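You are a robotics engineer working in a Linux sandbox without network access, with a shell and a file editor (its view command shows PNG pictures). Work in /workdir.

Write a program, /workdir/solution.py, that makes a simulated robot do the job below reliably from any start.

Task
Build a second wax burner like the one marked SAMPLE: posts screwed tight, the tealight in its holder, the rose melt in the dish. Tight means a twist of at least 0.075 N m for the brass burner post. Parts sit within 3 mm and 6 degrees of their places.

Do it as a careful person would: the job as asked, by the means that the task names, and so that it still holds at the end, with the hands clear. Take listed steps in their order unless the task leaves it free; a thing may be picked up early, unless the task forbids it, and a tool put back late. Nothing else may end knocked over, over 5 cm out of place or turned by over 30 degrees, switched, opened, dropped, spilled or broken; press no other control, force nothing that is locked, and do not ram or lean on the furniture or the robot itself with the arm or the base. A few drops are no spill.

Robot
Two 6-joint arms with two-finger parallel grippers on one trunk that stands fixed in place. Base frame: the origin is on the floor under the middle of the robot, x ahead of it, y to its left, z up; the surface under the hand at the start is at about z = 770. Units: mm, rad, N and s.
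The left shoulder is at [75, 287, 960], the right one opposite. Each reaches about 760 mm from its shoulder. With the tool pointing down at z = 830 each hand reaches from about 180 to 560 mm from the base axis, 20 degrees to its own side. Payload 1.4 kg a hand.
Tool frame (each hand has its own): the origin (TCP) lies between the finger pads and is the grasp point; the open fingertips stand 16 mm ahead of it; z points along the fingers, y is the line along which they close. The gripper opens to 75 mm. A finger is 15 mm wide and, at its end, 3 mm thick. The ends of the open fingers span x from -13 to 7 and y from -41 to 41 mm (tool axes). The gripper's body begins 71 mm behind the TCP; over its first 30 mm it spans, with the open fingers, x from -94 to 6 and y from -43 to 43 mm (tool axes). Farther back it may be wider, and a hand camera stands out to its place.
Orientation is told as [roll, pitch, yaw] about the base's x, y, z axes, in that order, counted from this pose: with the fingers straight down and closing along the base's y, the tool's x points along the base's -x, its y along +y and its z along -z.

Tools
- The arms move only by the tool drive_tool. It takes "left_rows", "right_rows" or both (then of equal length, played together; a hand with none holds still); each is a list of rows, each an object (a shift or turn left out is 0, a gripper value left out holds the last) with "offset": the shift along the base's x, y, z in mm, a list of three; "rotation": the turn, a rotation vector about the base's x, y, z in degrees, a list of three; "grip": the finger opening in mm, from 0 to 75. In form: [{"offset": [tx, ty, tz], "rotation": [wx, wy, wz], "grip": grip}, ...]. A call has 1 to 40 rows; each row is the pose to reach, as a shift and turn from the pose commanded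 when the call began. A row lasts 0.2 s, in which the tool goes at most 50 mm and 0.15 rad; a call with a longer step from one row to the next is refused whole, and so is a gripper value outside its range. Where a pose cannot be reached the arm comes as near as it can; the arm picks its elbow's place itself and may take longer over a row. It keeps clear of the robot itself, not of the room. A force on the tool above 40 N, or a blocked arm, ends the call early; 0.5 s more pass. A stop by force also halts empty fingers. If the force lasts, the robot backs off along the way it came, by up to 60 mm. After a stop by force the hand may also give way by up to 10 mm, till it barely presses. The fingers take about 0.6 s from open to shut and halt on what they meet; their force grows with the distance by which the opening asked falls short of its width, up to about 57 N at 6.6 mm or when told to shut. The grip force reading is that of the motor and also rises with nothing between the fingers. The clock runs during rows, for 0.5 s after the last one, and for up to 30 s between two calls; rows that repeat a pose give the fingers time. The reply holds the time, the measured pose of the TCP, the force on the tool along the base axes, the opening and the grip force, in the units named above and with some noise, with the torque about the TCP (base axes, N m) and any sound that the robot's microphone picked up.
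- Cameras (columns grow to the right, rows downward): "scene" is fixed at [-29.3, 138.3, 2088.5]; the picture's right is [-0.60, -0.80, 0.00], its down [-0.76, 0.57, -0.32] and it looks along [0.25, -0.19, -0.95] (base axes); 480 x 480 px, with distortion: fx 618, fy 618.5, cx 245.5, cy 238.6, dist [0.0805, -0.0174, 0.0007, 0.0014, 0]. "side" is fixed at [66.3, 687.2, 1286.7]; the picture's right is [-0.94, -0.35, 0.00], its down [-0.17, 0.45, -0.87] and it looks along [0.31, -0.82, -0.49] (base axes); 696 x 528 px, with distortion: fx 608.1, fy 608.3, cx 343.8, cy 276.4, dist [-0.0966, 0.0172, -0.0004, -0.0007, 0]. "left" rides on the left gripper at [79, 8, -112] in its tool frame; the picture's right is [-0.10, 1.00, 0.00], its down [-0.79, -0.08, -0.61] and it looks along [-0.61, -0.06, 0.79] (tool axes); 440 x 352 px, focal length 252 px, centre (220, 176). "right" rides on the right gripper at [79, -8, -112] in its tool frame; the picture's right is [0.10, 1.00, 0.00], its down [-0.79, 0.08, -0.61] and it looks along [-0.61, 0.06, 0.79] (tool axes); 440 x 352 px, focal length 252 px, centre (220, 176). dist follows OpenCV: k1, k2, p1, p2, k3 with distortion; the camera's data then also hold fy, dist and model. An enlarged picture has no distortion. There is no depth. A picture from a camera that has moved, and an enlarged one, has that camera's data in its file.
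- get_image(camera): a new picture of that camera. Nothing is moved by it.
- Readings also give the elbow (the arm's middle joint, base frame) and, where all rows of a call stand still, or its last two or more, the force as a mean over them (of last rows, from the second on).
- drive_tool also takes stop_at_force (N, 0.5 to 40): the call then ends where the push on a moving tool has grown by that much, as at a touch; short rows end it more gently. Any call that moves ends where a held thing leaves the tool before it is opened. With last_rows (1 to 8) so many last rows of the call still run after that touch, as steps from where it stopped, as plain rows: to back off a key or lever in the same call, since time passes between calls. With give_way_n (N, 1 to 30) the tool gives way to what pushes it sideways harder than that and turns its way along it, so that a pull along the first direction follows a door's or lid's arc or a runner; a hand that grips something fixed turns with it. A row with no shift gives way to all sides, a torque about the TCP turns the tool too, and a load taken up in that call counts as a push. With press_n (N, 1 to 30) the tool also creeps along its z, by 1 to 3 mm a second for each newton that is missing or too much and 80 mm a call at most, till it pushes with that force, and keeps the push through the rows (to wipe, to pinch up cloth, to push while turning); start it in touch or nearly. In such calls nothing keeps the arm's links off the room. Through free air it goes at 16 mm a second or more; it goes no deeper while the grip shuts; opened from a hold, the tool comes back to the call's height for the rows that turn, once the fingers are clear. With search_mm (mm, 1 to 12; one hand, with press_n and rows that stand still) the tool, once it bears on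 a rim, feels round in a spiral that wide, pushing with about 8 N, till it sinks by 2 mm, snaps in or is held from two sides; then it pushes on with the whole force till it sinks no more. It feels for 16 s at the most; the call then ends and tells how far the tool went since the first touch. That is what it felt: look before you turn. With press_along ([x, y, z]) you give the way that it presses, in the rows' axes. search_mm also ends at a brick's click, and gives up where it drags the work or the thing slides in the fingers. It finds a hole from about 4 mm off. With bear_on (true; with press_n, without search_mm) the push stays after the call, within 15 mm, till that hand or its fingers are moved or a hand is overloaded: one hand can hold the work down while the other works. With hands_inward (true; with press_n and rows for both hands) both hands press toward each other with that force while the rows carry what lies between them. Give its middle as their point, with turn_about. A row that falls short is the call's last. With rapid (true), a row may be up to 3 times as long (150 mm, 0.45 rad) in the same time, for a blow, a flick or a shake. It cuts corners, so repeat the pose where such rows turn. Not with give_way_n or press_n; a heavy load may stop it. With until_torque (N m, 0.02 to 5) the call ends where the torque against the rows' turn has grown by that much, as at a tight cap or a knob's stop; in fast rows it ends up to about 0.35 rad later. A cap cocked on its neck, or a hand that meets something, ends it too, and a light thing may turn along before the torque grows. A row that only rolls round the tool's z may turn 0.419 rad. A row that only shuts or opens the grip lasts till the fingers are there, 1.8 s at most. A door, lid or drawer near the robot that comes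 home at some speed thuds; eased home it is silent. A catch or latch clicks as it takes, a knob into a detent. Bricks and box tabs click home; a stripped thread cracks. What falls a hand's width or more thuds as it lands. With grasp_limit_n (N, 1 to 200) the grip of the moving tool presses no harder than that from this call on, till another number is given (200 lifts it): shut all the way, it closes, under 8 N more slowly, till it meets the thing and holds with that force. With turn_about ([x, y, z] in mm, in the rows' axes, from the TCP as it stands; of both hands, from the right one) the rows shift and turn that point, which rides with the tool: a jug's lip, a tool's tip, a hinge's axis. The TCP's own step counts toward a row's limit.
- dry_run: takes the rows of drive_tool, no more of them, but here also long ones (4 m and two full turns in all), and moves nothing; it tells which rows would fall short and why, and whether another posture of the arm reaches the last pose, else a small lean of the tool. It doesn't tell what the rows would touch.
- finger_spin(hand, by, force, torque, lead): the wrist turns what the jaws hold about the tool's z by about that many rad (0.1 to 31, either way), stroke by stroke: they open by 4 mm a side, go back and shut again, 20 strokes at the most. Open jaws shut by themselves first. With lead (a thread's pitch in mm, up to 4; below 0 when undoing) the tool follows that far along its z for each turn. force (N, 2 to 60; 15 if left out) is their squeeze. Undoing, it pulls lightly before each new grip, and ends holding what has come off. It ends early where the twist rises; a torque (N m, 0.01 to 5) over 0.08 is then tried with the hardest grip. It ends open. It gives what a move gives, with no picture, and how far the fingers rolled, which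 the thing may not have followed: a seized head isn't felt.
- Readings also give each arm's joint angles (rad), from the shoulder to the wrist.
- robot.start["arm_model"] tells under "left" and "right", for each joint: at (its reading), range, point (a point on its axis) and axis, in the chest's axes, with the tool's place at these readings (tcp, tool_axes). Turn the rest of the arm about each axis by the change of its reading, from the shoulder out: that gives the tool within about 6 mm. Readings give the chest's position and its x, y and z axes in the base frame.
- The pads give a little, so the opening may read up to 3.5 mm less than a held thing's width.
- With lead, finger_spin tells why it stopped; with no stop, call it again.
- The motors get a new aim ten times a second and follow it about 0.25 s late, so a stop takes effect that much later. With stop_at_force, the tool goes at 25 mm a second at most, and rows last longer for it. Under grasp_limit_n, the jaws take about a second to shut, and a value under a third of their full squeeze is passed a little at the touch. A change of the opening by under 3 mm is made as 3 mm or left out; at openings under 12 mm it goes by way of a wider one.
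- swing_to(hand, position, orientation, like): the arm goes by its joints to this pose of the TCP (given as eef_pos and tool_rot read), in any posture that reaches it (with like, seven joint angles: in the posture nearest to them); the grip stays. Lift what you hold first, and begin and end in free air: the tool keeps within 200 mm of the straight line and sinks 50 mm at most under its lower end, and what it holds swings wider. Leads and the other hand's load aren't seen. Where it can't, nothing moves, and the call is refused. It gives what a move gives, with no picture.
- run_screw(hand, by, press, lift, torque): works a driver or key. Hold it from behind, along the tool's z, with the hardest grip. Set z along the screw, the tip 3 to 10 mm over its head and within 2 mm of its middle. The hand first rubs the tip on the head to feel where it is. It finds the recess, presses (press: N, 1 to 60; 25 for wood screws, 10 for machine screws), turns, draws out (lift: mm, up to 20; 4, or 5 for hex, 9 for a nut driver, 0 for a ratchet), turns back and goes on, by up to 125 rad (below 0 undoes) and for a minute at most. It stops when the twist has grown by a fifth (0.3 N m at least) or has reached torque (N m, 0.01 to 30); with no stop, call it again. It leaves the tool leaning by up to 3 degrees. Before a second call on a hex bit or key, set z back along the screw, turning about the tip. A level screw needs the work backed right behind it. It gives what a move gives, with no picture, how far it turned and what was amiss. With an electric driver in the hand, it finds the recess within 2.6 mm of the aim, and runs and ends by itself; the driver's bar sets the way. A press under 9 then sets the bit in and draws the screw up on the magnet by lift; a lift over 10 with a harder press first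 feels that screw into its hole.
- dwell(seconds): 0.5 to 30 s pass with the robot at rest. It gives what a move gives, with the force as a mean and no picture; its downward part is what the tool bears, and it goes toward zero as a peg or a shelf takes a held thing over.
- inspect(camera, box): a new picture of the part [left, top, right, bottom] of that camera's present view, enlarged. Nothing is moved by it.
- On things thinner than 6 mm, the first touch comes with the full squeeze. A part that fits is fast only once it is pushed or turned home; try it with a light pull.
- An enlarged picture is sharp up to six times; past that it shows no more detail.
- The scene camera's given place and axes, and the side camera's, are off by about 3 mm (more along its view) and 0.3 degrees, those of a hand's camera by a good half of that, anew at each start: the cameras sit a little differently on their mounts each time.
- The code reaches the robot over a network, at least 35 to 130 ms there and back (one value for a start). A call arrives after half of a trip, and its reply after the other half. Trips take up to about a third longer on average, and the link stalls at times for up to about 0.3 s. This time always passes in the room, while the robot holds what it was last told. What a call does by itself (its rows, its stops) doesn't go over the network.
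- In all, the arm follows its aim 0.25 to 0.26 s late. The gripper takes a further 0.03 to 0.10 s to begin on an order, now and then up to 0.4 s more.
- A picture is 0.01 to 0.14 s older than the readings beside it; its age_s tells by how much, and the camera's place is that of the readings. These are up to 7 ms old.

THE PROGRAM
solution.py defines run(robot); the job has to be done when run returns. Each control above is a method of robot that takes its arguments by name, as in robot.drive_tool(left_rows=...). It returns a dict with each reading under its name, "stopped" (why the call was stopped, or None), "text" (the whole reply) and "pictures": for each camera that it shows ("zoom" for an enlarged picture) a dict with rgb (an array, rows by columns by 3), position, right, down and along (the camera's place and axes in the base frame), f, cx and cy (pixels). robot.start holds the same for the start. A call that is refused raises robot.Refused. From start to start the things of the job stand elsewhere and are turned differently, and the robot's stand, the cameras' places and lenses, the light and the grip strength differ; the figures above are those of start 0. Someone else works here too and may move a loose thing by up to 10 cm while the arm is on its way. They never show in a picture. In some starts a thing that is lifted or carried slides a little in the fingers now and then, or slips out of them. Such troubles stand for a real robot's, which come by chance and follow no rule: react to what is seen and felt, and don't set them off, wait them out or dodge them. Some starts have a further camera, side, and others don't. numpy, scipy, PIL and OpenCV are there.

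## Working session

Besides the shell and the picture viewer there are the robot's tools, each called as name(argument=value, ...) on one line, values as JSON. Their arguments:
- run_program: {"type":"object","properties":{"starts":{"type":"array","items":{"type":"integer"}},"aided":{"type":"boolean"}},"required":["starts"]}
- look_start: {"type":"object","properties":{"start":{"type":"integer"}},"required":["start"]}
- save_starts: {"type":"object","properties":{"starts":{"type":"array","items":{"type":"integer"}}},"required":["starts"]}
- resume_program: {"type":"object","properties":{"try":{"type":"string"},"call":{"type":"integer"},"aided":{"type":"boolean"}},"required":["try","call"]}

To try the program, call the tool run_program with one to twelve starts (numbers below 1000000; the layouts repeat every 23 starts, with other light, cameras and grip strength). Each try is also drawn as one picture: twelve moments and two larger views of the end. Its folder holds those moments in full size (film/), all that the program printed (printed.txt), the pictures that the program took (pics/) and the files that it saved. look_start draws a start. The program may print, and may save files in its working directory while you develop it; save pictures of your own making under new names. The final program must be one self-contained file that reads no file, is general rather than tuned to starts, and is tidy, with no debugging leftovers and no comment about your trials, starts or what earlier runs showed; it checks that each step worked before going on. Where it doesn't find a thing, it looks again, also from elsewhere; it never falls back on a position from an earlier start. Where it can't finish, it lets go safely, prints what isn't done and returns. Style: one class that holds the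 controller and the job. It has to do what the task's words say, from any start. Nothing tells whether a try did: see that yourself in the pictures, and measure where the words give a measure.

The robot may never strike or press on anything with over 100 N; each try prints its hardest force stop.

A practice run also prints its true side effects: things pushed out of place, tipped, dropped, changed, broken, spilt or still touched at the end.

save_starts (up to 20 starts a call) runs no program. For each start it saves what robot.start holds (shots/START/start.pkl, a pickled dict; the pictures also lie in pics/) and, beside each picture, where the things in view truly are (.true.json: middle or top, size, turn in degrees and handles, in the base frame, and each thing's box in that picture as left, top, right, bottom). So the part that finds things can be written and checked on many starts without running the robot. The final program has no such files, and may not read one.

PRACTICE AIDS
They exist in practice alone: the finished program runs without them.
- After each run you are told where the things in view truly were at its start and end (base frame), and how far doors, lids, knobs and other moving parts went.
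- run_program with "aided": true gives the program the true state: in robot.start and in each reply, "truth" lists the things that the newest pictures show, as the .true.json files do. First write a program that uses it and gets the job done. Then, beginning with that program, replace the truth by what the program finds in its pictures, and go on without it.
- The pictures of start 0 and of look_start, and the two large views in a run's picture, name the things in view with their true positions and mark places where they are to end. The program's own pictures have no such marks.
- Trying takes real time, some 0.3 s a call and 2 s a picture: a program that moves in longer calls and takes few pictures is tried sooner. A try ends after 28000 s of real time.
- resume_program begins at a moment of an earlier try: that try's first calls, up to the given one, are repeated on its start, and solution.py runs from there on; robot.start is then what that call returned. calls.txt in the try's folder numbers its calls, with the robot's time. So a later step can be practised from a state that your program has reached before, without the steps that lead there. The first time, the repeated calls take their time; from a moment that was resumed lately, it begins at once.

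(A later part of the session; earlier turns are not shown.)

```bash
cd /workdir; cat src/a_geometry.py src/c_motion.py
```

```text
"""Builds a wax burner like the sample: posts, tealight, ring, dish and rose melt.

Lengths are in mm. A pose is a 4 x 4 matrix. A stance is a hand's pose written as
(x, y, z, heading, tilt, bank), the angles in degrees; a positive tilt points the
fingers forward along the heading. A part's pose has its origin in the middle of its foot.
"""
from itertools import product
from types import SimpleNamespace as Record

import cv2
import numpy as np
from scipy.ndimage import binary_fill_holes
from scipy.optimize import least_squares
from scipy.sparse import coo_matrix
from scipy.sparse.csgraph import dijkstra
from scipy.spatial import cKDTree
from scipy.spatial.transform import Rotation

TABLE = 770.0
SIDES = {'left': 1, 'right': -1}
DOWN = np.diag([-1.0, 1.0, -1.0])


class Trouble(Exception):
    """A step that did not work out."""


# ---------------------------------------------------------------- poses

def pose(place=(0, 0, 0), turn=(0, 0, 0)):
    """The pose with this origin and this rotation vector or matrix."""
    turn = np.asarray(turn, float)
    result = np.eye(4)
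    result[:3, :3] = turn if turn.ndim == 2 else cv2.Rodrigues(turn)[0]
    result[:3, 3] = place
    return result


def upright(x, y, z=TABLE, yaw=0.0):
    return pose((x, y, z), (0, 0, np.radians(yaw)))


def lying(x, y, z, yaw, lean=90.0):
    """The pose of a part on its side, with its top toward the yaw."""
    return upright(x, y, z, yaw) @ pose(turn=(0, np.radians(lean), 0))


def levelled(frame, z):
    return upright(*frame[:2, 3], z, yaw_of(frame))


def inverse(frame):
    return pose(-frame[:3, :3].T @ frame[:3, 3], frame[:3, :3].T)


def carry(frame, points):
    return np.asarray(points, float) @ frame[:3, :3].T + frame[:3, 3]


def twist(frame):
    """A pose as six numbers: its origin and its rotation vector."""
    return np.r_[frame[:3, 3], Rotation.from_matrix(frame[:3, :3]).as_rotvec()]


def yaw_of(frame):
    return np.degrees(np.arctan2(frame[1, 0], frame[0, 0]))


def lean_of(frame):
    return np.degrees(np.arccos(np.clip(frame[2, 2], -1, 1)))


def wrap(angle, period=360):
    return (angle + period / 2) % period - period / 2


def unit(heading):
    return np.stack([np.cos(np.radians(heading)), np.sin(np.radians(heading)), 0 * np.asarray(heading)], -1)


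def gap(one, other):
    """The level distance between two poses."""
    return np.linalg.norm(one[:2, 3] - other[:2, 3])


def sighted_miss(eye, point, goal):
    """Where a point seems to lie from a goal if it is at the goal's height, and how that changes per mm of height."""
    ray = (point - eye) / (point[2] - eye[2])
    return point - goal - ray * (point - goal)[2], ray


def frames(stances):
    stances = np.asarray(stances, float)
    flat = stances.reshape(-1, 6)
    result = np.tile(np.eye(4), (len(flat), 1, 1))
    result[:, :3, :3] = Rotation.from_euler('ZYX', flat[:, 3:] * [1, -1, 1], degrees=True).as_matrix() @ DOWN
    result[:, :3, 3] = flat[:, :3]
    return result.reshape(stances.shape[:-1] + (4, 4))


def stance_of(frame):
    return np.r_[frame[:3, 3], Rotation.from_matrix(frame[:3, :3] @ DOWN).as_euler('ZYX', degrees=True) * [1, -1, 1]]


def shifted(stance, shift):
    return stance + np.r_[shift, 0, 0, 0]


def between(stances, step, turn):
    """Stances along the line through the given ones, at most so many mm and degrees apart."""
    result = []
    for one, other in zip(stances, stances[1:]):
        way = other - one
        count = int(max(np.linalg.norm(way[:3]) / step, np.linalg.norm(way[3:]) / turn)) + 1
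        result.extend(one + way * (i + 1) / count for i in range(count))
    return np.array(result)


def cheapest_way(places, costs, first, last, spacing):
    """The numbers of the places of a lattice along which the way costs least; None if all ways are barred."""
    pairs = cKDTree(places).query_pairs(1.8 * spacing, output_type='ndarray')
    pairs = pairs[np.isfinite(costs[pairs]).all(1)]
    weights = np.linalg.norm(places[pairs[:, 0]] - places[pairs[:, 1]], axis=1) * costs[pairs].sum(1)
    onward = dijkstra(coo_matrix((weights, pairs.T), (len(places),) * 2), False, last, True)[1]
    way = [first]
    while way[-1] not in (last, -9999):
        way.append(onward[way[-1]])
    return way if way[-1] == last else None


def sway(top, depth, radius):
    """Shifts that go round a small circle while they sink from a height to a depth."""
    rows = np.arange(30)
    return (np.interp(rows, (0, 5, 24, 29), (0, radius, radius, 0))[:, None] * unit(60.0 * rows)
            + np.outer(np.interp(rows, (0, 24), (top, -depth)), (0, 0, 1)))


# ---------------------------------------------------------------- the arm

UPPER_ARM, FOREARM, BEND, WRIST_LINK = 264.0, np.hypot(245, 60), np.arctan2(60, 245), 74.0
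WRIST = np.array([-44.0, 0.0, -166.3])
JOINT_LOW = np.array([-2.0, -1.5, 0.52, -1.52, -1.4, -2.03])
JOINT_HIGH = np.array([2.0, 2.0, 2.8, 1.52, 1.4, 2.03])


def solve_arm(side, tools):
    """Joint angles for tool poses (NaN out of reach), and balls (x, y, z, r) round the arm."""
    axes = tools[:, :3, :3]
    shoulder = np.array([60.0, 300.0 * side, 960.0])
    wrist = tools[:, :3, 3] + axes @ WRIST
    azimuth = np.arctan2(wrist[:, 1] - shoulder[1], wrist[:, 0] - shoulder[0])
    ahead, across = unit(np.degrees(azimuth)), unit(np.degrees(azimuth) + 90)
    sway = np.sum(axes[:, :, 2] * across, 1)
    link = axes[:, :, 2] - across * sway[:, None]
    link /= np.linalg.norm(link, axis=1, keepdims=True)
    outward = np.cross(link, across)
    knuckle = wrist - WRIST_LINK * link
    far, high = np.sum((knuckle - shoulder) * ahead, 1) - 20, knuckle[:, 2] - shoulder[2]
    span = np.hypot(far, high)
    with np.errstate(invalid='ignore'):
        upper = np.arctan2(high, far) + np.arccos((UPPER_ARM ** 2 + span ** 2 - FOREARM ** 2) / (2 * UPPER_ARM * span))
    fore = np.arctan2(high - UPPER_ARM * np.sin(upper), far - UPPER_ARM * np.cos(upper)) - BEND
    angles = np.c_[azimuth, np.pi / 2 - upper, upper - fore, fore - np.arctan2(link[:, 2], np.sum(link * ahead, 1)),
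                   np.arcsin(sway), np.arctan2(-np.sum(axes[:, :, 1] * outward, 1), -np.sum(axes[:, :, 0] * outward, 1))]
    elbow = shoulder + ahead * (20 + UPPER_ARM * np.cos(upper))[:, None] + np.outer(UPPER_ARM * np.sin(upper), [0, 0, 1])
    balls = [(knuckle + 18 * across, 36), (knuckle - 18 * across, 36), (wrist + 60 * outward, 39), (wrist, 34),
             ((wrist + knuckle) / 2 + 45 * outward, 30)]
    balls += [(knuckle + (elbow - knuckle) * share, 38) for share in (0.2, 0.4, 0.7)]
    return angles, np.stack([np.c_[middle, np.full(len(tools), radius)] for middle, radius in balls], 1)


def tool_at(side, angles):
    return (pose((60, 300 * side, 960), (0, 0, angles[0])) @ pose((20, 0, 0), (0, angles[1], 0))
            @ pose((0, 0, UPPER_ARM), (0, angles[2] - np.pi / 2, 0)) @ pose((245, 0, 60), (0, angles[3] - np.pi / 2, 0))
            @ pose((0, 0, -WRIST_LINK), (angles[4], 0, 0)) @ pose(turn=(0, 0, angles[5])) @ pose(WRIST, DOWN))


def sag(angles):
    """How far the joints give under the arm's own weight."""
    _, lift, elbow, pitch, sway, _ = angles.T
    none = 0 * lift
    return np.radians([none, 0.53 * np.sin(lift), none, 0.83 * np.sin(lift + elbow + pitch), -0.64 * np.sin(sway), none]).T


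def stand(side, errors):
    """An arm's errors are six joint offsets, then a shift and a lean of its shoulder; this gives the latter as a pose."""
    shoulder = np.array([60.0, 300.0 * side, 960.0])
    return pose(shoulder + errors[6:9], (*errors[9:], 0)) @ pose(-shoulder)


def true_tool(side, angles, errors):
    return stand(side, errors) @ tool_at(side, angles + errors[:6] + sag(angles))


# A finger is a flat web; for each depth along the tool's z: its back edge's x and its thickness.
WEB = [(16, -6, 3), (5, -15, 5), (-7, -26, 8), (-20, -37, 12), (-35, -50, 16), (-46, -72, 19), (-56, -94, 20),
       (-68, -94, 20)]


def finger_points(opening):
    return np.array([(x, side * (opening / 2 + out), z) for side in (1, -1) for z, back, thick in WEB
                     for x in np.linspace(6, back, 2 + (6 - back) // 18) for out in (0, thick)])


def hand_balls(opening):
    """Balls (x, y, z, r) in the tool's frame that stand for the fingers, the gripper and its camera."""
    body = [(x, y, -71, 0) for x in np.linspace(6, -94, 7) for y in np.linspace(-43, 43, 6)]
    body += [(x, y, -92, 20) for x in (-14, -74) for y in (-24, 24)] + [(-44, 0, -120, 34)]
    camera = [(x, y, z, 1) for x, z in ((88.5, -104.7), (69.5, -119.3), (103.1, -123.7), (84.1, -138.3)) for y in (-20, 0, 20)]
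    camera += [(48, 0, -122, 12), (22, 0, -126, 12)]
    fingers = finger_points(opening)
    return np.vstack([np.c_[fingers, np.zeros(len(fingers))], body, camera])


def prism(frame, top, radius=0.0, half=(0, 0), bottom=0.0):
    """An obstacle: an upright box with rounded sides, as a row of numbers."""
    return [*frame[:2, 3], np.radians(yaw_of(frame)), *half, radius, bottom, top]


def distances(balls, prisms):
    """For each set of balls, the least distance to any of the obstacles."""
    x, y, z, radius = np.moveaxis(balls.astype(np.float32), -1, 0)
    least = np.full(len(balls), 99.0)
    for px, py, yaw, half_x, half_y, rounding, bottom, top in np.array(prisms, np.float32):
        along = np.abs((x - px) * np.cos(yaw) + (y - py) * np.sin(yaw)) - half_x
        across = np.abs((y - py) * np.cos(yaw) - (x - px) * np.sin(yaw)) - half_y
        level = np.hypot(along.clip(0), across.clip(0)) + np.maximum(along, across).clip(None, 0) - rounding
        high = np.maximum(z - top, bottom - z)
        apart = np.hypot(level.clip(0), high.clip(0)) + np.maximum(level, high).clip(None, 0)
        least = np.minimum(least, (apart - radius).min(1))
    return least


class BurnerBuilder:
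    """The controller and the job."""

    def __init__(self, robot):
        self.robot = robot
        self.readings = dict(robot.start)
        self.parts = {name: Record(name=name, kind=name.split()[0], pose=None, carrier=None, local=None, done=False)
                      for name in ('sample', 'base', 'block', 'post 1', 'post 2', 'post 3', 'dish', 'holder', 'tealight',
                                   'rose', 'ring')}
        for number, hole in enumerate(BLOCK_HOLES, 1):
            post = self.parts[f'post {number}']
            post.carrier, post.local = self.parts['block'], hole
        self.base = self.parts['base']
        self.counter = np.array([[255, -520], [865, 520.0]])
        self.sightings, self.spots, self.lost, self.setbacks = [], [], [], []
        self.work = self.busy = None
        self.furniture = {'anything far': prism(upright(1020, 0), 2000, half=(500, 2000))}
        self.arms = []
        for name, side in SIDES.items():
            arm = Record(name=name, side=side, errors=np.zeros(11), opening=75.0, load=None, hold=None, origin=[], woods=[])
            arm.sent = self.read_pose(arm)
            arm.mount = inverse(arm.sent) @ self.camera_of(robot.start['pictures'][name])
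            arm.eye = arm.mount
            self.arms.append(arm)

    # ------------------------------------------------------------ readings and motion

    @staticmethod
    def camera_of(picture):
        left, _, right = np.linalg.svd(np.array([picture['right'], picture['down'], picture['along']]).T)
        return pose(picture['position'], left @ right)

    def read_pose(self, arm):
        turn = Rotation.from_euler('xyz', self.readings[arm.name + '_tool_rot']).as_matrix()
        return pose(self.readings[arm.name + '_eef_pos'], turn @ DOWN)

    @staticmethod
    def read_angles(arm, read):
        angles = solve_arm(arm.side, read[None])[0][0]
        if np.isnan(angles).any():
            raise Trouble(f'the {arm.name} arm is at the end of its reach')
        return angles

    def true_pose(self, arm, read):
        """Where the tool is when it reads so."""
        return true_tool(arm.side, self.read_angles(arm, read), arm.errors)

    def pose_to_send(self, arm, true):
        angles = self.read_angles(arm, inverse(stand(arm.side, arm.errors)) @ true) - arm.errors[:6]
        return tool_at(arm.side, angles - sag(angles - sag(angles)))

    def tool(self, arm):
        return self.true_pose(arm, self.read_pose(arm))

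    def stance(self, arm):
        return stance_of(self.tool(arm))

    def drive(self, arm, rows, **options):
        self.busy = arm
        reply = self.robot.drive_tool(**{arm.name + '_rows': rows}, **options)
        self.readings.update(reply)
        return reply['stopped']

    def move(self, arm, stances, step=30.0, turn=6.5, in_touch=False, **options):
        """Goes through these stances; returns why it was stopped, or None.

        In free air the rows start from the measured pose, which takes out the arm's lag.
        In touch they go on from the last aim, so that the pressure stays known.
        """
        if not in_touch:
            arm.sent = self.read_pose(arm)
        path = between([stance_of(self.true_pose(arm, arm.sent)), *stances], step, turn)
        aims = [self.pose_to_send(arm, frame) for frame in frames(path)]
        for first in range(0, len(aims), 40):
            rows = [{'offset': (aim[:3, 3] - arm.sent[:3, 3]).tolist(),
                     'rotation': Rotation.from_matrix(aim[:3, :3] @ arm.sent[:3, :3].T).as_rotvec(degrees=True).tolist()}
                    for aim in aims[first:first + 40]]
            stopped = self.drive(arm, rows, **options)
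            if stopped:
                arm.sent = self.read_pose(arm)
                return stopped
            arm.sent = aims[first + len(rows) - 1]
        return None

    def go(self, arm, stances, **options):
        stopped = self.move(arm, stances, **options)
        if stopped:
            raise Trouble(f'the {arm.name} arm was stopped: {stopped}')

    def settle(self, arm, goal, within=0.5, tries=12, step=8.0):
        """Goes to a nearby stance and corrects until the readings agree with it; gives what the tool or its load is off."""
        point, strain = arm.hold[:3, 3] if arm.load else np.zeros(3), np.zeros(3)
        for _ in range(tries):
            way = np.linalg.norm((goal - self.stance(arm))[:3])
            self.go(arm, [goal], step=min(step, way / 3.5 + 0.01), turn=3)
            miss = carry(self.tool(arm), point) - carry(frames(goal), point)
            if np.linalg.norm(miss * [1, 1, 0.5]) < within and np.linalg.norm((self.stance(arm) - goal)[3:]) < 2 * within:
                break
            strain += miss
            if np.linalg.norm(strain) > 24:
                raise Trouble(f'the {arm.name} hand is held up by something')
        return miss

    def set_grip(self, arm, opening, force=200):
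        self.drive(arm, [{'grip': opening}], grasp_limit_n=force)
        arm.opening = self.readings[arm.name + '_opening']

    # ------------------------------------------------------------ keeping clear

    def obstacles(self, skip=()):
        known = {part.name: self.bulk(part) for part in self.parts.values() if part.pose is not None}
        if len(known) + sum(bool(arm.load) for arm in self.arms) < len(self.parts):
            known['anything unseen'] = [prism(upright(0, 0), TABLE + 130, half=(2000, 2000))]
        known.update({name: [one] for name, one in self.furniture.items()})
        return [one for name, prisms in known.items() if name not in skip for one in prisms]

    @staticmethod
    def bulk(part):
        """The obstacles that stand for a part."""
        model, frame, foot = SHAPES[part.kind], part.pose, part.pose[2, 3]
        if part.kind in FOOTPRINTS:
            return [prism(frame, foot + model.height, half=FOOTPRINTS[part.kind])]
        if lean_of(frame) > 5:
            axis = carry(frame, np.linspace((0, 0, 0), (0, 0, model.height), 2 + int(model.height / model.radius / 2)))
            return [prism(pose(point), point[2] + model.radius * np.hypot(*frame[:2, 2]), model.radius) for point in axis]
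        if part.kind == 'base':
            return [prism(frame, foot + 19.5, 64)] + [prism(frame @ upright(x, y), foot + STUD_TOP, 3) for x, y in STUDS]
        if part.kind == 'post':
            return [prism(frame, foot + 85, 7.5), prism(frame, foot + model.height, 3)]
        return [prism(frame, foot + model.height, model.radius)]

    def clearance(self, arm, stances, opening, skip=(), load=None):
        """How far the arm, and a load given as (kind, pose in the tool), stay from all things; below 0: not possible."""
        stances = np.asarray(stances, float)
        tools = frames(stances.reshape(-1, 6))
        shoulder = stand(arm.side, arm.errors)
        angles, links = solve_arm(arm.side, inverse(shoulder) @ tools)
        links[..., :3] = carry(shoulder, links[..., :3])
        read = angles - arm.errors[:6]
        play = 150 * np.c_[read - JOINT_LOW, JOINT_HIGH - read, angles[:, 2] - JOINT_LOW[2]].min(1)
        able = play > -15
        balls = hand_balls(opening)
        size = len(balls)
        if load:
            model = SHAPES[load[0]]
            skin = [model.radius * unit(angle) + [0, 0, z] for angle in range(0, 360, int(np.clip(700 / model.radius, 10, 90)))
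                    for z in np.linspace(0, model.height, 2 + int(model.height) // 30)]
            balls = np.vstack([balls, np.c_[carry(load[1], skin), np.zeros(len(skin))]])
        tools = tools[able]
        hand = np.tile(balls, (len(tools), 1, 1))
        hand[..., :3] = balls[:, :3] @ tools[:, :3, :3].transpose(0, 2, 1) + tools[:, None, :3, 3]
        result = np.full(len(able), -99.0)
        room = np.minimum(play[able], distances(np.concatenate([hand, links[able]], 1), self.obstacles(skip)))
        result[able] = np.minimum(room, 10 * ((hand[:, :size, 2] - balls[:size, 3]).min(1) - TABLE))
        return result.reshape(stances.shape[:-1])

    def route(self, arm, start, goal, opening, load=None):
        """The shortest way between two stances, by way of at most two raised or drawn-back ones; None if there is none."""
        def room(stances):
            return self.clearance(arm, stances, opening, (), load)

        def length(one, other):
            way = other - one
            return np.linalg.norm(way * [1, 1, 1.5, 1, 1, 1]) + np.linalg.norm(way[:2]) * max(0, TABLE + 75 - min(one[2], other[2])) / 40

        def stations(end):
            inward = np.array([60, 300 * arm.side, end[2]]) - end[:3]
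            ways = [unit(180), -unit(end[3]), inward / np.linalg.norm(inward)]
            spots = np.unique([shifted(end, way * back + [0, 0, rise]) for way in ways for back in (0, 50, 110, 180, 250)
                               for rise in (0, 12, 35, 70, 115, 160)], axis=0)
            homes = [[x, y * arm.side, 970, -25 * arm.side, *(end[4:] if load else (20, 0))] for x in (290, 350) for y in (30, 200)]
            spots = np.vstack([spots, homes])
            return spots[room(spots) >= need - 0.01]

        def roomy(stances, margin):
            """Which stances keep a margin; near the ends a smaller one will do."""
            ramps = ends - 1 + 0.2 * np.linalg.norm(stances[:, None] - [start, goal], axis=2)
            return room(stances) >= ramps.min(1).clip(None, margin)

        def is_free(one, other):
            key = (*one, *other)
            if key not in known:
                known[key] = roomy(between([one, other], 9, 4), margin).all()
            return known[key]

        ends = room([start, goal])
        if ends[1] < 0:
            return None
        if load and np.linalg.norm((goal - start)[:2]) > 60:
            way = self.low_way(start, goal, load, lambda stances: roomy(stances, 19))
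            if way is not None and roomy(between([start, *way], 9, 4), 12).all():
                return way
        for margin in (14, 5, 1.5):
            known, need = {}, min(margin, *ends)
            pairs = sorted(product(stations(start), stations(goal)),
                           key=lambda pair: length(start, pair[0]) + length(*pair) + length(pair[1], goal))
            for one, other in pairs:
                if is_free(start, one) and is_free(other, goal) and is_free(one, other):
                    return [one, other, goal]
        return None

    def low_way(self, start, goal, load, roomy):
        """A way that keeps a load low and over the bare counter as far as it can, where a fall does it the least harm."""
        way, spacing = goal - start, 22.0
        low, high = np.minimum(way[:3], 0) / spacing - [5, 5, 0], np.maximum(way[:3], 0) / spacing + [5, 5, 4]
        shifts = spacing * box(*map(np.arange, low.round(), high.round() + 1))
        near, far = np.linalg.norm(shifts, axis=1), np.linalg.norm(shifts - way[:3], axis=1)
        stances = start + np.c_[shifts, np.outer(near / (near + far), way[3:])]
        feet = (frames(stances) @ load[1])[:, :3, 3]
        shadows = np.c_[feet[:, :2], np.tile([TABLE, SHAPES[load[0]].radius + 10], (len(feet), 1))][:, None]
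        over = distances(shadows, self.obstacles(self.furniture)) < 0
        costs = 1 + (feet[:, 2] - TABLE) / 40 + 5 * over + 8 * (feet[:, 0] < self.counter[0, 0] + 50)
        numbers = cheapest_way(shifts, np.where(roomy(stances), costs, np.inf), np.argmin(near), np.argmin(far), spacing)
        if numbers is None:
            return None
        path = np.array([start, *stances[numbers[1:-1]], goal])
        return [*(path[:-2] + 2 * path[1:-1] + path[2:]) / 4, goal]

    def travel(self, arm, goal, opening=None):
        """Takes a hand to a stance by a free way, with the other one out of the way."""
        for other in self.arms:
            if other is not arm:
                self.park(other)
        if opening and opening < arm.opening - 3:
            self.set_grip(arm, opening)
        self.follow(arm, goal)
        if opening and opening > arm.opening + 3:
            self.set_grip(arm, opening)

    def follow(self, arm, goal):
        load = arm.load and (arm.load.kind, arm.hold)
        way = self.route(arm, self.stance(arm), goal, arm.opening, load)
        if way is None:
            raise Trouble(f'the {arm.name} arm has no free way')
        self.go(arm, way, step=30 if not arm.load else 12 if arm.load.kind == 'post' else 18)

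    def withdraw(self, arm):
        """Lifts a hand above all that may stand on the counter."""
        stance = self.stance(arm)
        if stance[2] < 950:
            goals = np.array([[stance[0] - back, stance[1], 975, *stance[3:]] for back in range(0, 251, 50)]
                             + [[320, stance[1], 975, 0, 20, 0], [320, 200 * arm.side, 975, 0, 20, 0]])
            self.follow(arm, goals[np.argmax(self.clearance(arm, goals, arm.opening) > 15)])

    def park(self, arm):
        rest = np.array([270, 400 * arm.side, 980, 0, 15, 0.0])
        if np.linalg.norm(self.stance(arm) - rest) > 50:
            self.follow(arm, rest)

    # ------------------------------------------------------------ looking

    def snap(self, arm, point=None, radius=0.0):
        """A view from a hand's camera: the whole picture, or one enlarged round a point."""
        if point is None:
            picture = self.robot.get_image(camera=arm.name)['pictures'][arm.name]
        else:
            whole = self.robot.start['pictures'][arm.name]
            size = np.array(whole['rgb'].shape[1::-1])
            local = carry(inverse(self.tool(arm) @ arm.eye), point)
            depth = max(local[2], 30)
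            half = size * np.clip(radius * whole['f'] / depth * np.linalg.norm(local) / depth / size[1], 1 / 10, 1 / 2)
            middle = np.clip([whole['cx'], whole['cy']] + whole['f'] * local[:2] / depth, half, size - half)
            box = np.r_[middle - half, middle + half].round().astype(int).tolist()
            picture = self.robot.inspect(camera=arm.name, box=box)['pictures']['zoom']
        read = self.camera_of(picture) @ inverse(arm.mount)
        tool = self.true_pose(arm, read)
        view = make_view(picture, tool @ arm.eye, tool, arm.opening)
        if len(arm.woods) < 15:
            arm.woods.append(wood_tone(view, arm.woods))
        view.arm, view.read, view.tool, view.wood = arm, read, tool, np.median(arm.woods, 0)
        return view

    @staticmethod
    def aimed(arm, point, distance, heading, tilt, bank=0.0):
        """The stance from which a hand's camera sees a point at that distance, clear of the fingers."""
        stance = np.array([0, 0, 0, heading, tilt, bank], float)
        sight = arm.eye[:3, 3] + distance * np.array([-np.sin(0.33), 0, np.cos(0.33)])
        return shifted(stance, point - carry(frames(stance), sight))

    def viewpoint(self, part, arm=None, tilt=20, unlike=None):
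        """An arm that can, by preference the given one, and its stance for a near look at a part, across a given ray if any."""
        model = self.looks_of(part)
        point, ideal = carry(part.pose, (0, 0, model.height / 2)), 170 + model.radius
        choices = np.array(list(product(ideal + np.array([0, 50, 110, 180, 260]), range(-120, 121, 15), range(0, 41, 10))))
        best = Record(cost=np.inf, arm=None, stance=None)
        for one in self.arms:
            stances = np.array([self.aimed(one, point, *choice) for choice in choices])
            room = self.clearance(one, stances, 75, (), one.load and (one.load.kind, one.hold))
            costs = (choices[:, 0] + 4 * np.abs(choices[:, 2] - tilt) - 20 * self.merit(one, stances, room.clip(None, 22) - 15)
                     + 120 * (one is not arm) + 1000 * bool(one.load) + 1000 * (stances[:, 0] < 220))
            if unlike is not None:
                eyes = (frames(stances) @ one.eye)[:, :3, 3]
                costs += 900 * ((point - eyes) @ unlike / np.linalg.norm(point - eyes, axis=1)).clip(0.65)
                for spot in carry(part.pose, np.linspace((0, 0, 0), (0, 0, model.height), 7)[1:-1]):
                    costs += 50 * hidden(eyes, spot, self.things_besides(part))
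            if costs.min() < best.cost:
                best = Record(cost=costs.min(), arm=one, stance=stances[np.argmin(costs)])
        return best.arm, best.stance

    def varied_views(self, arm, point, count):
        """Stances that see a point with the joints set as differently as possible, in a short round."""
        stances = np.array([self.aimed(arm, point, *choice) for choice in product(
            (170, 210, 260, 320, 380), range(-120, 121, 15), range(-15, 50, 10), (-20, 0, 20))])
        sight = point - (frames(stances) @ arm.eye)[:, :3, 3]
        slanted = np.hypot(sight[:, 0], sight[:, 1]) > -0.3 * sight[:, 2]
        stances = stances[(self.clearance(arm, stances, 75) > 22) & (stances[:, 0] > 230) & slanted]
        angles = solve_arm(arm.side, frames(stances))[0] * [2, 1.5, 1, 1, 1, 0.7]
        chosen = [np.argmin(np.linalg.norm(angles - np.median(angles, 0), axis=1))]
        while len(chosen) < count:
            chosen.append(np.argmax(np.linalg.norm(angles[:, None] - angles[chosen], axis=2).min(1)))
        tour = [chosen.pop(0)]
        while chosen:
            tour.append(chosen.pop(np.argmin(np.linalg.norm(stances[chosen] - stances[tour[-1]], axis=1))))
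        return stances[tour]
```

```bash
cd /workdir; cat src/b_vision.py
```

```text
# ---------------------------------------------------------------- the parts

def shape(radius, height, rims=(), walls=(), lines=(), solids=(), paint=(), around=(), ragged=False, fuzz=0.12):
    """What a thing looks like, in its own frame.

    rims: circles (x, y, z, r); walls: upright cylinders (x, y, r, low, high); lines: pairs of points;
    solids: tubes (x, y, inner r, r, low, high) that hide what is behind them;
    paint: pairs of a tone and points that have it; around: points that lack the first tone;
    ragged: it is known by its rough silhouette, then by its round foot; fuzz: how far its seen radius may be off.
    """
    return Record(radius=radius, height=height, rims=list(rims), walls=list(walls), lines=list(lines),
                  solids=list(solids), paint=list(paint), around=np.array(around, float), ragged=ragged, fuzz=fuzz)


def circle(radius, z, count=12, x=0.0, y=0.0):
    return [x, y, z] + radius * unit(np.linspace(0, 360, count, endpoint=False))


def circles(*rings):
    return np.vstack([circle(*ring) for ring in rings])


def box(xs, ys, zs):
    return np.array(list(product(xs, ys, zs)), float)


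def loop(*corners):
    return list(zip(corners, corners[1:] + corners[:1]))


def joined(model, additions):
    """A shape together with others, each given with its upright pose in the first one's frame."""
    result = shape(**vars(model))
    for other, frame in additions:
        def moved(x, y):
            return carry(frame, (x, y, 0))[:2]

        lift = frame[2, 3]
        result.rims += [(*moved(x, y), z + lift, radius) for x, y, z, radius in other.rims if not other.ragged]
        result.walls += [(*moved(x, y), radius, low + lift, high + lift) for x, y, radius, low, high in other.walls]
        result.solids += [(*moved(x, y), *radii, low + lift, high + lift) for x, y, *radii, low, high in other.solids]
        result.paint += [(tone, carry(frame, points)) for tone, points in other.paint]
        result.height = max(result.height, other.height + lift)
    return result


# Mean and spread of (brightness, red over green, green over blue), as logarithms relative to the counter's wood.
TONES = {
    'slate': ((-0.55, -0.20, -0.29), (0.28, 0.06, 0.08)),
    'teal': ((-0.45, -0.80, -0.28), (0.45, 0.25, 0.12)),
    'white': ((0.15, -0.18, -0.23), (0.30, 0.06, 0.07)),
    'wax': ((-0.50, 0.29, 0.38), (0.40, 0.09, 0.14)),
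    'brass': ((-0.55, 0.20, 0.70), (0.35, 0.08, 0.17)),
    'walnut': ((-0.60, 0.13, 0.03), (0.22, 0.05, 0.09)),
    'pale': ((0.05, 0.02, 0.09), (0.25, 0.05, 0.06)),
}
STUDS = circle(46, 0, 3)[:, :2]
SHAPES = {
    'base': shape(64, 29, rims=[(0, 0, 19, 64), (0, 0, 1.5, 64), (0, 0, 19.4, 25.6)],
                  solids=[(0, 0, 26, 64, 1.5, 19)],
                  paint=[('slate', circles((58, 20), (64, 9), (33, 20, 8), (10, 18, 4)))], around=circle(80, 10)),
    'holder': shape(24, 14, rims=[(0, 0, 13.8, 23.9), (0, 0, 14, 21), (0, 0, 0.3, 23.8)],
                    solids=[(0, 0, 21, 23.8, 0.3, 13.8), (0, 0, 0, 23.8, 0.3, 5)],
                    paint=[('teal', circles((22, 14), (24, 7), (10, 14, 6)))], around=circles((33, 7), (30, 17))),
    'tealight': shape(19, 16, rims=[(0, 0, 16.1, 18.7), (0, 0, 0, 18.9)], walls=[(0, 0, 18.9, 2, 14)],
                      solids=[(0, 0, 0, 18.7, 0, 16)], fuzz=0.35,
                      paint=[('white', circles((14, 16), (7, 16, 6)))], around=circle(28, 18)),
    'post': shape(7.5, 96, rims=[(0, 0, 84.5, 7.5), (0, 0, 0.3, 7.5)], walls=[(0, 0, 7.5, 2, 83), (0, 0, 3.3, 86, 91)],
                  solids=[(0, 0, 0, 7.5, 0.3, 84.5), (0, 0, 0, 3.3, 84, 93)],
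                  paint=[('brass', np.vstack([circle(7.5, z, 5) for z in range(5, 80, 14)]))], around=circle(5, -11, 5)),
    'post foot': shape(7.5, 12, rims=[(0, 0, 0.3, 7.5)], walls=[(0, 0, 7.5, 2, 12)], solids=[(0, 0, 0, 7.5, 0.3, 84.5)],
                       paint=[('brass', circles((7.5, 3, 16), (7.5, 8, 16)))], around=circles((7.5, -3, 16), (7.5, -7, 16))),
    'ring': shape(60, 11, rims=[(0, 0, 11, 59.9), (0, 0, 0.3, 59.9), (0, 0, 11, 29.45), (0, 0, 0.3, 27.45)]
                  + [(x, y, 11, 4.3) for x, y in STUDS], solids=[(0, 0, 29.4, 59.9, 0.3, 11), (0, 0, 27.45, 59.9, 0.3, 9)],
                  paint=[('pale', circles((55, 11), (35, 11, 8)))]),
    'dish': shape(31.5, 24, rims=[(0, 0, 24, 31.25), (0, 0, 24, 28.15), (0, 0, 12.1, 30.9), (0, 0, 0, 22)],
                  solids=[(0, 0, 28.15, 30.9, 12.1, 24), (0, 0, 0, 22, 0, 4), (0, 0, 24, 26, 6, 12.1)],
                  paint=[('teal', circles((29.5, 24), (31, 16), (16, 24, 6)))], around=circle(41, 20)),
    'rose': shape(17, 34, rims=[(0, 0, 0, 14.5), (0, 0, 10, 15.8), (0, 0, 21, 16.4), (0, 0, 28, 13.2), (0, 0, 33.5, 6)],
                  solids=[(0, 0, 0, 13, 1, 26)], ragged=True, fuzz=0.6,
                  paint=[('wax', circles((14.3, 5, 8), (14.3, 18, 8), (8, 28, 6)))], around=circle(27, 18)),
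    'rose foot': shape(14.5, 6, rims=[(0, 0, 1, 14.5)], walls=[(0, 0, 14.5, 1.5, 4)], fuzz=0.3,
                       solids=[(0, 0, 0, 14.4, 1, 5), (0, 0, 0, 15.8, 9, 26)]),
    'block': shape(90, 22, lines=loop((-85, -30, 22), (85, -30, 22), (85, 30, 22), (-85, 30, 22)),
                   solids=[(x, 0, 9.4, 30, 0, 22) for x in (-55, 0, 55)],
                   paint=[('walnut', box((-76, -40, -20, 20, 40, 76), (-22, 0, 22), [22]))]),
    'stud': shape(3, 29, rims=[(0, 0, 20, 3.05), (0, 0, 28.6, 2)], walls=[(0, 0, 3, 21, 27.5)], solids=[(0, 0, 0, 3, 20, 27.6)]),
    'hole': shape(4.5, 11, rims=[(0, 0, 11, 4.3)]),
    'fingers': shape(0, 0, fuzz=1e-4, lines=[[(x, side * y, z) for x, y, z in line] for side in (1, -1) for line in (
        ((-10.6, 37.5, 10), (-34.4, 37.5, -25)), ((6, 40.7, 10), (6, 43.9, -8)), ((6, 45.4, -14), (6, 57.1, -42)))]),
}
# Where each part belongs: the part that carries it, and the height of its foot there.
SEATS = {'holder': ('base', 16.0), 'post': ('base', 20.0), 'tealight': ('holder', 5.0), 'ring': ('base', 105.0),
         'dish': ('ring', -0.4), 'rose': ('dish', 4.0)}
THREAD, PITCH, STUD_TOP = 4.0, 1.0, 28.6
# How each part is handled. opening: of the fingers before they take it; width: between them; force: their squeeze;
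# heights: above its foot, where they may take it; tilts: of the hand; stages: the heights above its seat at which
# the hand looks and corrects on the way down; sway: the height from which it circles, the depth to which it presses
# and the circle's radius; surround: the height of what stands round it in its seat. The first choices are the best.
HANDLING = {kind: Record(**dict(zip(('opening', 'width', 'force', 'heights', 'tilts', 'stages', 'sway', 'surround'), values)))
            for kind, values in {
                'holder': (68, 48, 25, (7, 11), (20, 10, 30, 0, 40), (40, 13), (8, 5, 2.5), 4),
                'post': (36, 15, 57, (60, 42, 78), (30, 20, 40, 10, 50), (31, 18), (8, 7, 2.5), 0),
                'tealight': (58, 38, 6, (11.5,), (6, 2, 12), (112, 50, 17), None, 11),
                'ring': (50, 32.5, 25, (3.7,), (0, 10, 20, 30, 40), (38, 18), (13, 3, 2), 0),
                'dish': (75, 62, 18, (15,), (20, 10, 30, 0, 40), (40, 16), (6, 3, 2), 11.4),
                'rose': (45, 31, 6, (14, 20), (15, 5, 25, 35), (45, 12), None, 0),
                'stud': (24, 5.7, 57, (3.5,), (30, 20, 40, 10), (), None, 0)}.items()}
# Further tilts, for putting a part down on the counter only: to fetch it from afar, and to turn it up or round if it lies.
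FAR_TILTS, LYING_TILTS = (25, 40, 47, 53), (62, 54, 70, 115, -65, 135, -45)
LIFT = {'post': 24}
RELEASE = 9
TIGHT = 0.12
TURNS = np.arange(0, 360, 10)
CRAMPED, ROOMY, FAIR = 3.0, 16.0, 17.0
FOOTPRINTS = {'block': (85, 30), 'sample': (80, 70)}
BLOCK_HOLES = [upright(x, 0, 6) for x in (-55, 0, 55)]
SHAPES['base'] = joined(SHAPES['base'], [(SHAPES['stud'], upright(x, y, 0)) for x, y in STUDS])
SHAPES['sample'] = joined(shape(105, 151, paint=[('white', box([-72], (-38, -12, 12, 38), (12, 34)))]), [
    (SHAPES['base'], upright(11, 0, 6)), (SHAPES['holder'], upright(11, 0, 22)), (SHAPES['ring'], upright(11, 0, 111)),
    (SHAPES['dish'], upright(11, 0, 110)), *[(SHAPES['post'], upright(11 + x, y, 26)) for x, y in STUDS]])


def outline(model, eye):
    """Points on a shape's edges as seen from eye, and the edges' directions there."""
    points, ways = [], []
    for x, y, z, radius in model.rims:
        count = 48 if model.ragged else max(24, int(1.6 * radius))
        points.append(circle(radius, z, count, x, y))
        ways.append(np.cross([0, 0, 1], circle(1, 0, count)))
    lines = list(model.lines)
    for (x, y, radius, low, high), side in product(model.walls, (1, -1)):
        away = max(np.hypot(eye[0] - x, eye[1] - y), radius)
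        foot = [x, y, 0] + radius * unit(np.degrees(np.arctan2(eye[1] - y, eye[0] - x) + side * np.arccos(radius / away)))
        lines.append((foot + [0, 0, low], foot + [0, 0, high]))
    for one, other in np.array(lines, float):
        length = np.linalg.norm(other - one)
        points.append(np.linspace(one, other, int(np.clip(length / 2.5, 5, 40))))
        ways.append(np.tile((other - one) / length, (len(points[-1]), 1)))
    points, ways = np.vstack(points), np.vstack(ways)
    if model.ragged:
        rays = (points - eye) @ np.linalg.svd([eye])[2].T
        outer = np.sort(cv2.convexHull(np.float32(rays[:, 1:] / rays[:, :1]) * 100, returnPoints=False).ravel())
        return points[outer], ways[outer]
    return points, ways


def hidden(points, eye, things):
    """Which points lie behind one of the things, each a shape and its pose."""
    result = np.zeros(points.shape[:-1], bool)
    for model, frame in things:
        local = carry(inverse(frame), points)
        ray = carry(inverse(frame), eye) - local
        rise = np.where(np.abs(ray[..., 2]) < 1e-6, 1e-6, ray[..., 2])
        for x, y, inner, outer, low, high in model.solids:
            ends = np.sort([(low + 0.15 - local[..., 2]) / rise, (high - 0.15 - local[..., 2]) / rise], 0).clip(0, 1)
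            start, way = local[..., :2] - [x, y], ray[..., :2]
            nearest = np.clip(-np.sum(start * way, -1) / np.sum(way * way, -1), *ends)
            spans = np.linalg.norm(start + np.stack([*ends, nearest])[..., None] * way, axis=-1)
            result |= (ends[1] > ends[0]) & (spans[2] < outer - 0.15) & (spans[:2].max(0) > inner + 0.15)
    return result


# ---------------------------------------------------------------- pictures

def project(view, points):
    """Array coordinates (column, row) of points given in the base frame."""
    local = carry(view.inward, points)
    return view.centre + view.focal * local[..., :2] / np.maximum(local[..., 2:], 1.0)


def sample(image, pixels):
    """An image's values at these array coordinates; zero outside."""
    count = pixels.size // 2
    rows = np.zeros((count // 1000 + 1, 1000, 2), np.float32)
    rows.reshape(-1, 2)[:count] = pixels.reshape(-1, 2)
    values = cv2.remap(image, rows, None, cv2.INTER_LINEAR)
    return values.reshape(rows.size // 2, -1)[:count].reshape(pixels.shape[:-1] + image.shape[2:])


def make_view(picture, camera, tool, opening):
    """A picture with its camera's pose, its tones, and the pixels that the fingers leave free."""
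    colours = cv2.GaussianBlur(picture['rgb'].astype(np.float32) / 255, (0, 0), 0.7)
    view = Record(lab=cv2.cvtColor(colours, cv2.COLOR_RGB2LAB), camera=camera, inward=inverse(camera),
                  focal=picture['f'], centre=np.array([picture['cx'], picture['cy']]) - 0.5,
                  free=np.zeros(colours.shape[:2], np.float32), tones={})
    view.free[2:-2, 2:-2] = 1
    pieces = [[(x, side * (opening / 2 + out), z + 1.5) for z, back, thick in pair for x in (8, back - 2)
               for out in (-1.5, thick + 3)] for side in (1, -1) for pair in zip(WEB, WEB[1:])]
    for piece in pieces + [list(product((8, -94), (-55, 55), (-54, -90)))]:
        cv2.fillConvexPoly(view.free, cv2.convexHull(project(view, carry(tool, piece)).astype(np.int32)), 0)
    view.logs = np.log(colours + 0.03) @ np.float32([[0.3, 1, 0], [0.5, -1, 1], [0.2, 0, -1]])
    return view


def without(view, things):
    """A copy of a view in which some things, each a shape and its pose, are blanked out."""
    view = Record(**{**vars(view), 'free': view.free.copy(), 'tones': {}})
    for model, frame in things:
        points = carry(frame, circles((model.radius + 2, 0), (model.radius + 2, model.height)))
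        if carry(view.inward, points)[:, 2].min() > 20:
            cv2.fillConvexPoly(view.free, cv2.convexHull(project(view, points).astype(np.int32)), 0)
    return view


def wood_tone(view, known):
    """The tone of the counter's wood: at first what most of the counter shows, later what is like the known tones."""
    if not known:
        pixels = project(view, grid(130, 350, 10) + [555, -50, TABLE])
        return np.median(sample(view.logs, pixels)[sample(view.free, pixels) > 0.99], 0)
    logs, tone = view.logs[view.free > 0], np.median(known, 0)
    woody = (np.abs(logs - tone) < [1, 0.1, 0.15]).all(1)
    return np.median(logs[woody], 0) if woody.any() else tone


def toned(view, tone):
    """How much each pixel has this tone, from 0 to 1."""
    if tone not in view.tones:
        mean, spread = np.float32(TONES[tone])
        view.tones[tone] = view.free / (1 + (np.sum(((view.logs - view.wood - mean) / spread) ** 2, -1) / 4) ** 3)
    return view.tones[tone]


def pixels_per_mm(view, frame):
    return view.focal / max(carry(view.inward, frame[:3, 3])[2], 50)


def silhouette(view, model, frame, crack):
    """The pixels that have a shape's tone, with glints and creases up to so many mm wide filled in."""
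    brush = cv2.getStructuringElement(cv2.MORPH_ELLIPSE, (2 * int(crack / 2 * pixels_per_mm(view, frame)) + 1,) * 2)
    blob = cv2.morphologyEx(np.uint8(toned(view, model.paint[0][0]) > 0.25), cv2.MORPH_CLOSE, brush)
    return binary_fill_holes(blob).astype(np.float32)


def contrasts(view, model, frame):
    """The image in which to look for a shape's edges."""
    if not model.ragged:
        return view.lab
    return cv2.GaussianBlur(np.dstack([20 * silhouette(view, model, frame, 4)] * 3), (0, 0), 1)


def edge_normals(view, points, ways):
    pixels = project(view, points)
    along = project(view, points + 0.1 * ways) - pixels
    return pixels, along[..., ::-1] * [1, -1] / (np.linalg.norm(along, axis=-1, keepdims=True) + 1e-9)


def paint_scores(view, model, frame, shifts, others=()):
    """For each shift of a shape, how well the picture's tones bear it out, from 0 to 1."""
    def share(tone, points, covers):
        """The share of the points in view that have the tone; a few unseen ones count against it."""
        points = carry(frame, points)
        points = points[~hidden(points, view.camera[:3, 3], covers)]
        if not len(points):
            return np.full(len(shifts), 0.5)
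        pixels = project(view, points + shifts[:, None])
        return sample(toned(view, tone), pixels).mean(1) / sample(view.free, pixels).mean(1).clip(0.6)

    score = np.mean([share(tone, points, [(model, frame), *others]) for tone, points in model.paint], 0)
    return score * (1 - share(model.paint[0][0], model.around, [(model, frame)])) ** 2 if len(model.around) else score


def edge_scores(view, model, frame, shifts, slack, others=()):
    """For each shift of a shape, how well the picture's edges bear it out, from 0 to 1."""
    eye = view.camera[:3, 3]
    points, ways = outline(model, carry(inverse(frame), eye))
    points, ways = carry(frame, points), ways @ frame[:3, :3].T
    shown = ~hidden(points, eye, [(model, frame)])
    points = points[shown] + shifts[:, None]
    pixels, normals = edge_normals(view, points, ways[shown])
    blur = max(0.6, slack * pixels_per_mm(view, frame))
    soft = cv2.GaussianBlur(contrasts(view, model, frame), (0, 0), blur)
    strength = np.linalg.norm(sample(soft, pixels + blur * normals) - sample(soft, pixels - blur * normals), axis=-1)
    shown = (sample(view.free, pixels) > 0.99) & ~hidden(points, eye, others)
    return np.mean(np.where(shown, strength / (strength + 8), 0.12), 1)


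def grid(half_x, half_y, step):
    xs, ys = (step * np.arange(-round(half / step), round(half / step) + 1) for half in (half_x, half_y))
    return np.array([(x, y, 0) for x in xs for y in ys], float)


def likely_poses(view, model, guesses, shifts, others=(), count=3):
    """The poses, among all shifts of all guesses, at which a shape is most likely; the best come first."""
    if not len(shifts):
        return []
    scores = np.array([paint_scores(view, model, guess, shifts, others) for guess in guesses])
    if model.paint[0][0] == 'pale':
        tops = shape(0, 0, rims=[rim for rim in model.rims if rim[:3] == (0, 0, 11)])
        scores = np.sqrt(scores) * 1.6 * np.array([edge_scores(view, tops, guess, shifts, 1.6, others) for guess in guesses])
    places = np.array([guess[:3, 3] + shifts for guess in guesses])
    result = []
    while len(result) < count and scores.max() > 0.3:
        which, shift = np.unravel_index(np.argmax(scores), scores.shape)
        result.append(pose(shifts[shift]) @ guesses[which])
        scores[np.linalg.norm(places - places[which, shift], axis=2) < max(15, model.radius / 2)] = 0
    return result


def slide(view, model, frame, shifts, others=()):
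    """The pose shifted to where the picture's edges and tones bear a shape out best."""
    scores = edge_scores(view, model, frame, shifts, 0.9, others) * (0.3 + paint_scores(view, model, frame, shifts, others))
    return pose(shifts[np.argmax(scores)]) @ frame


def turn_to_marks(view, marks, frame, others=()):
    """The pose turned so that its three marks (studs, posts or holes) lie where the picture shows them."""
    shifts = circle(46, 0, 360) @ frame[:3, :3].T
    total = sum(np.roll(paint_scores(view, mark, frame, shifts, others) / 2 if mark.paint else 0 * shifts[:, 0], -120 * i)
                + np.roll(edge_scores(view, mark, frame, shifts, 0.5, others), -120 * i) for i, mark in enumerate(marks))
    turns = np.arange(-60, 61)
    return frame @ upright(0, 0, 0, turns[np.argmax(total[turns] * (1 - np.abs(turns) / 2000))])


def fit(view, model, guess, spread, others=(), reach=2.5):
    """Moves a shape from its guessed pose onto the picture's edges.

    spread: how far the guess may be off along and about its own axes (mm, degrees).
    Gives the pose, the share of the edge points in view that match, and the share that is in view.
    """
    stiffness = np.diag(1 / np.r_[spread[:3], np.radians(spread[3:]), model.fuzz / max(model.radius, 1)] ** 2)
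    frame, swell, scale, eye = guess, 0.0, pixels_per_mm(view, guess), view.camera[:3, 3]
    image, least = contrasts(view, model, guess), max(1.5, (2.5 if model.ragged else 0.6) * scale)

    def placed(points, step):
        return carry(frame @ pose(step[:3], step[3:6]), points * (1 + (swell + step[6]) * np.array([1, 1, 0])))

    for width in np.geomspace(max(reach * scale, least), least, 6):
        points, ways = outline(model, carry(inverse(frame), eye))
        world = carry(frame, points)
        pixels, normals = edge_normals(view, placed(points, np.zeros(7)), ways @ frame[:3, :3].T)
        facing = ~hidden(world, eye, [(model, frame)])
        shown = facing & (sample(view.free, pixels) > 0.99) & ~hidden(world, eye, others)
        if shown.sum() < 10:
            return Record(pose=guess, match=0.0, shown=0.0, doubt=np.eye(6))
        points, normals = points[shown], normals[shown]
        found, trust = seek_edges(image, pixels[shown], normals, width)
        for noise in np.maximum(width / np.array([2, 3, 5, 7]), least / 5):
            misses = np.array([np.sum((project(view, placed(points, step)) - found) * normals, 1)
                               for step in 1e-4 * np.eye(8, 7, -1)])
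            slopes, miss = (misses[1:] - misses[0]) / 1e-4, misses[0]
            weighed = slopes * trust / (noise ** 2 + miss ** 2) / 4
            step = np.linalg.solve(weighed @ slopes.T + stiffness,
                                   -weighed @ miss - stiffness @ np.r_[twist(inverse(guess) @ frame), swell])
            frame, swell = frame @ pose(step[:3], step[3:6]), swell + step[6]
    stiffness[:6] /= 1000
    if model.ragged:
        foot = fit(view, SHAPES['rose foot'], frame, spread, others, 2)
        frame = foot.pose if foot.match > 0.6 and foot.shown > 0.5 else frame
    return Record(pose=frame, match=np.mean(trust * (np.abs(miss) < 0.45 * least)), shown=shown.sum() / facing.sum(),
                  doubt=np.linalg.inv(weighed @ slopes.T + stiffness)[:6, :6])


def seek_edges(image, pixels, normals, width):
    """For each point the best edge within so many pixels along its normal, and how far to trust it."""
    offsets, blur = np.linspace(-width, width, 25), max(0.7, width / 8)
    spots = pixels[:, None] + normals[:, None] * offsets[:, None]
    across, along = blur * normals[:, None], normals[:, None, ::-1] * [blur, -blur]
    change = sum(side * sample(image, spots + side * across + step * along) for side in (1, -1) for step in (-1.5, 0, 1.5))
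    profile = np.linalg.norm(change, axis=2) / 3
    middle = profile[:, 1:-1]
    merit = (middle >= profile[:, :-2]) * (middle > profile[:, 2:]) * middle / (middle + 8)
    best = np.argmax(merit * np.exp(-0.7 * (offsets[1:-1] / width) ** 2), 1)
    before, peak, after = (profile[np.arange(len(best)), best + i] for i in range(3))
    shift = offsets[best + 1] + width / 24 * ((before - after) / np.minimum(before - 2 * peak + after, -1e-6)).clip(-1, 1)
    return pixels + normals * shift[:, None], np.clip(peak / 5, 0, 1) ** 2 * (merit.max(1) > 0)


def examine(view, model, guesses, shifts, spread, others=(), marks=None):
    """Finds a shape in a view; gives the best fit with a score from 0 to 1, or None."""
    best = None
    for frame in likely_poses(view, model, guesses, shifts, others):
        ray = frame[:3, 3] - view.camera[:3, 3]
        depths = np.outer(np.arange(-(spread[2] // 5), spread[2] // 5 + 1), 10 * ray / np.linalg.norm(ray))
        frame = slide(view, model, frame, np.vstack([grid(12, 12, 1.5) + depth for depth in depths]), others)
        if marks:
            frame = fit(view, model, frame, [*spread[:5], 0.1], others, 2.5 + spread[3] / 2).pose
            frame = turn_to_marks(view, marks, frame, others)
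        seen = fit(view, model, frame, spread, others, 2.5 + (0 if marks else spread[5] / 2))
        seen.score = seen.match * painted(view, model, seen.pose, others) * min(1, seen.shown / 0.4)
        if best is None or seen.score > best.score:
            best = seen
    return best


def painted(view, model, frame, others):
    return min(1, paint_scores(view, model, frame, np.zeros((1, 3)), others)[0] / 0.45)


def right_way_round(sights, frame):
    """A post's pose, slid along its axis and turned end for end so as to match its silhouettes; it cannot stand on its tip."""
    model = SHAPES['post']
    ends = [end for end in (frame, frame @ pose((0, 0, model.height), (np.pi, 0, 0))) if lean_of(end) < 150]
    choices = [end @ pose((0, 0, shift)) for end in ends for shift in range(-24, 25)]
    scores = np.zeros(len(choices))
    for view, others in sights:
        eye = view.camera[:3, 3]
        across = np.cross(frame[:3, 2], frame[:3, 3] - eye)
        points = frame[:3, 3] + box(np.arange(-40, 136), np.arange(-7, 7.1), [0])[:, :2] @ [frame[:3, 2], across / np.linalg.norm(across)]
        pixels = project(view, points)
        brass = sample(silhouette(view, model, frame, 8), pixels)
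        votes = np.where((sample(view.free, pixels) > 0.99) & ~hidden(points, eye, others), brass - 0.5, 0)
        scores += [votes[hidden(2 * points - eye, eye, [(model, choice)])].sum() for choice in choices]
    return choices[np.argmax(scores)]


def place_freely(sights, model, middle, steepest):
    """The pose near a point, at any lean, that views from different sides bear out; None if there is none.

    sights: pairs of a view and the things that may hide the shape in it.
    """
    def refined(frame):
        for view, others in sights * 3:
            frame = fit(view, model, frame, (3, 3, 3, 5, 5, 0.01), others, 3).pose
        return frame

    def score(frame):
        return np.mean([fit(view, model, frame, (0.4, 0.4, 0.4, 0.5, 0.5, 0.01), others, 1).match
                        * painted(view, model, frame, others) for view, others in sights])

    step, shifts = np.degrees(8 / max(model.radius, model.height / 2)), box(*[np.arange(-9, 10, 3)] * 3)
    ranked = []
    for lean in np.linspace(0, steepest, int(steepest / step) + 2):
        for way in np.linspace(0, 360, int(360 * np.sin(np.radians(lean)) / step) + 1, endpoint=False):
            frame = pose(middle, np.radians(lean) * unit(way)) @ pose((0, 0, -model.height / 2))
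            scores = np.prod([0.3 + paint_scores(view, model, frame, shifts, others) for view, others in sights], 0)
            likely = shifts[np.argsort(-scores)[:len(shifts) if model.paint[0][0] == 'pale' else 40]]
            scores = np.prod([edge_scores(view, model, frame, likely, 1.8) for view, _ in sights], 0) * -np.sort(-scores)[:len(likely)]
            ranked.append((scores.max(), pose(likely[np.argmax(scores)]) @ frame))
    best = max((refined(frame) for _, frame in sorted(ranked, key=lambda pair: -pair[0])[:8]), key=score)
    if model is SHAPES['post']:
        best = refined(right_way_round(sights, best))
    return best if score(best) > 0.45 else None
```

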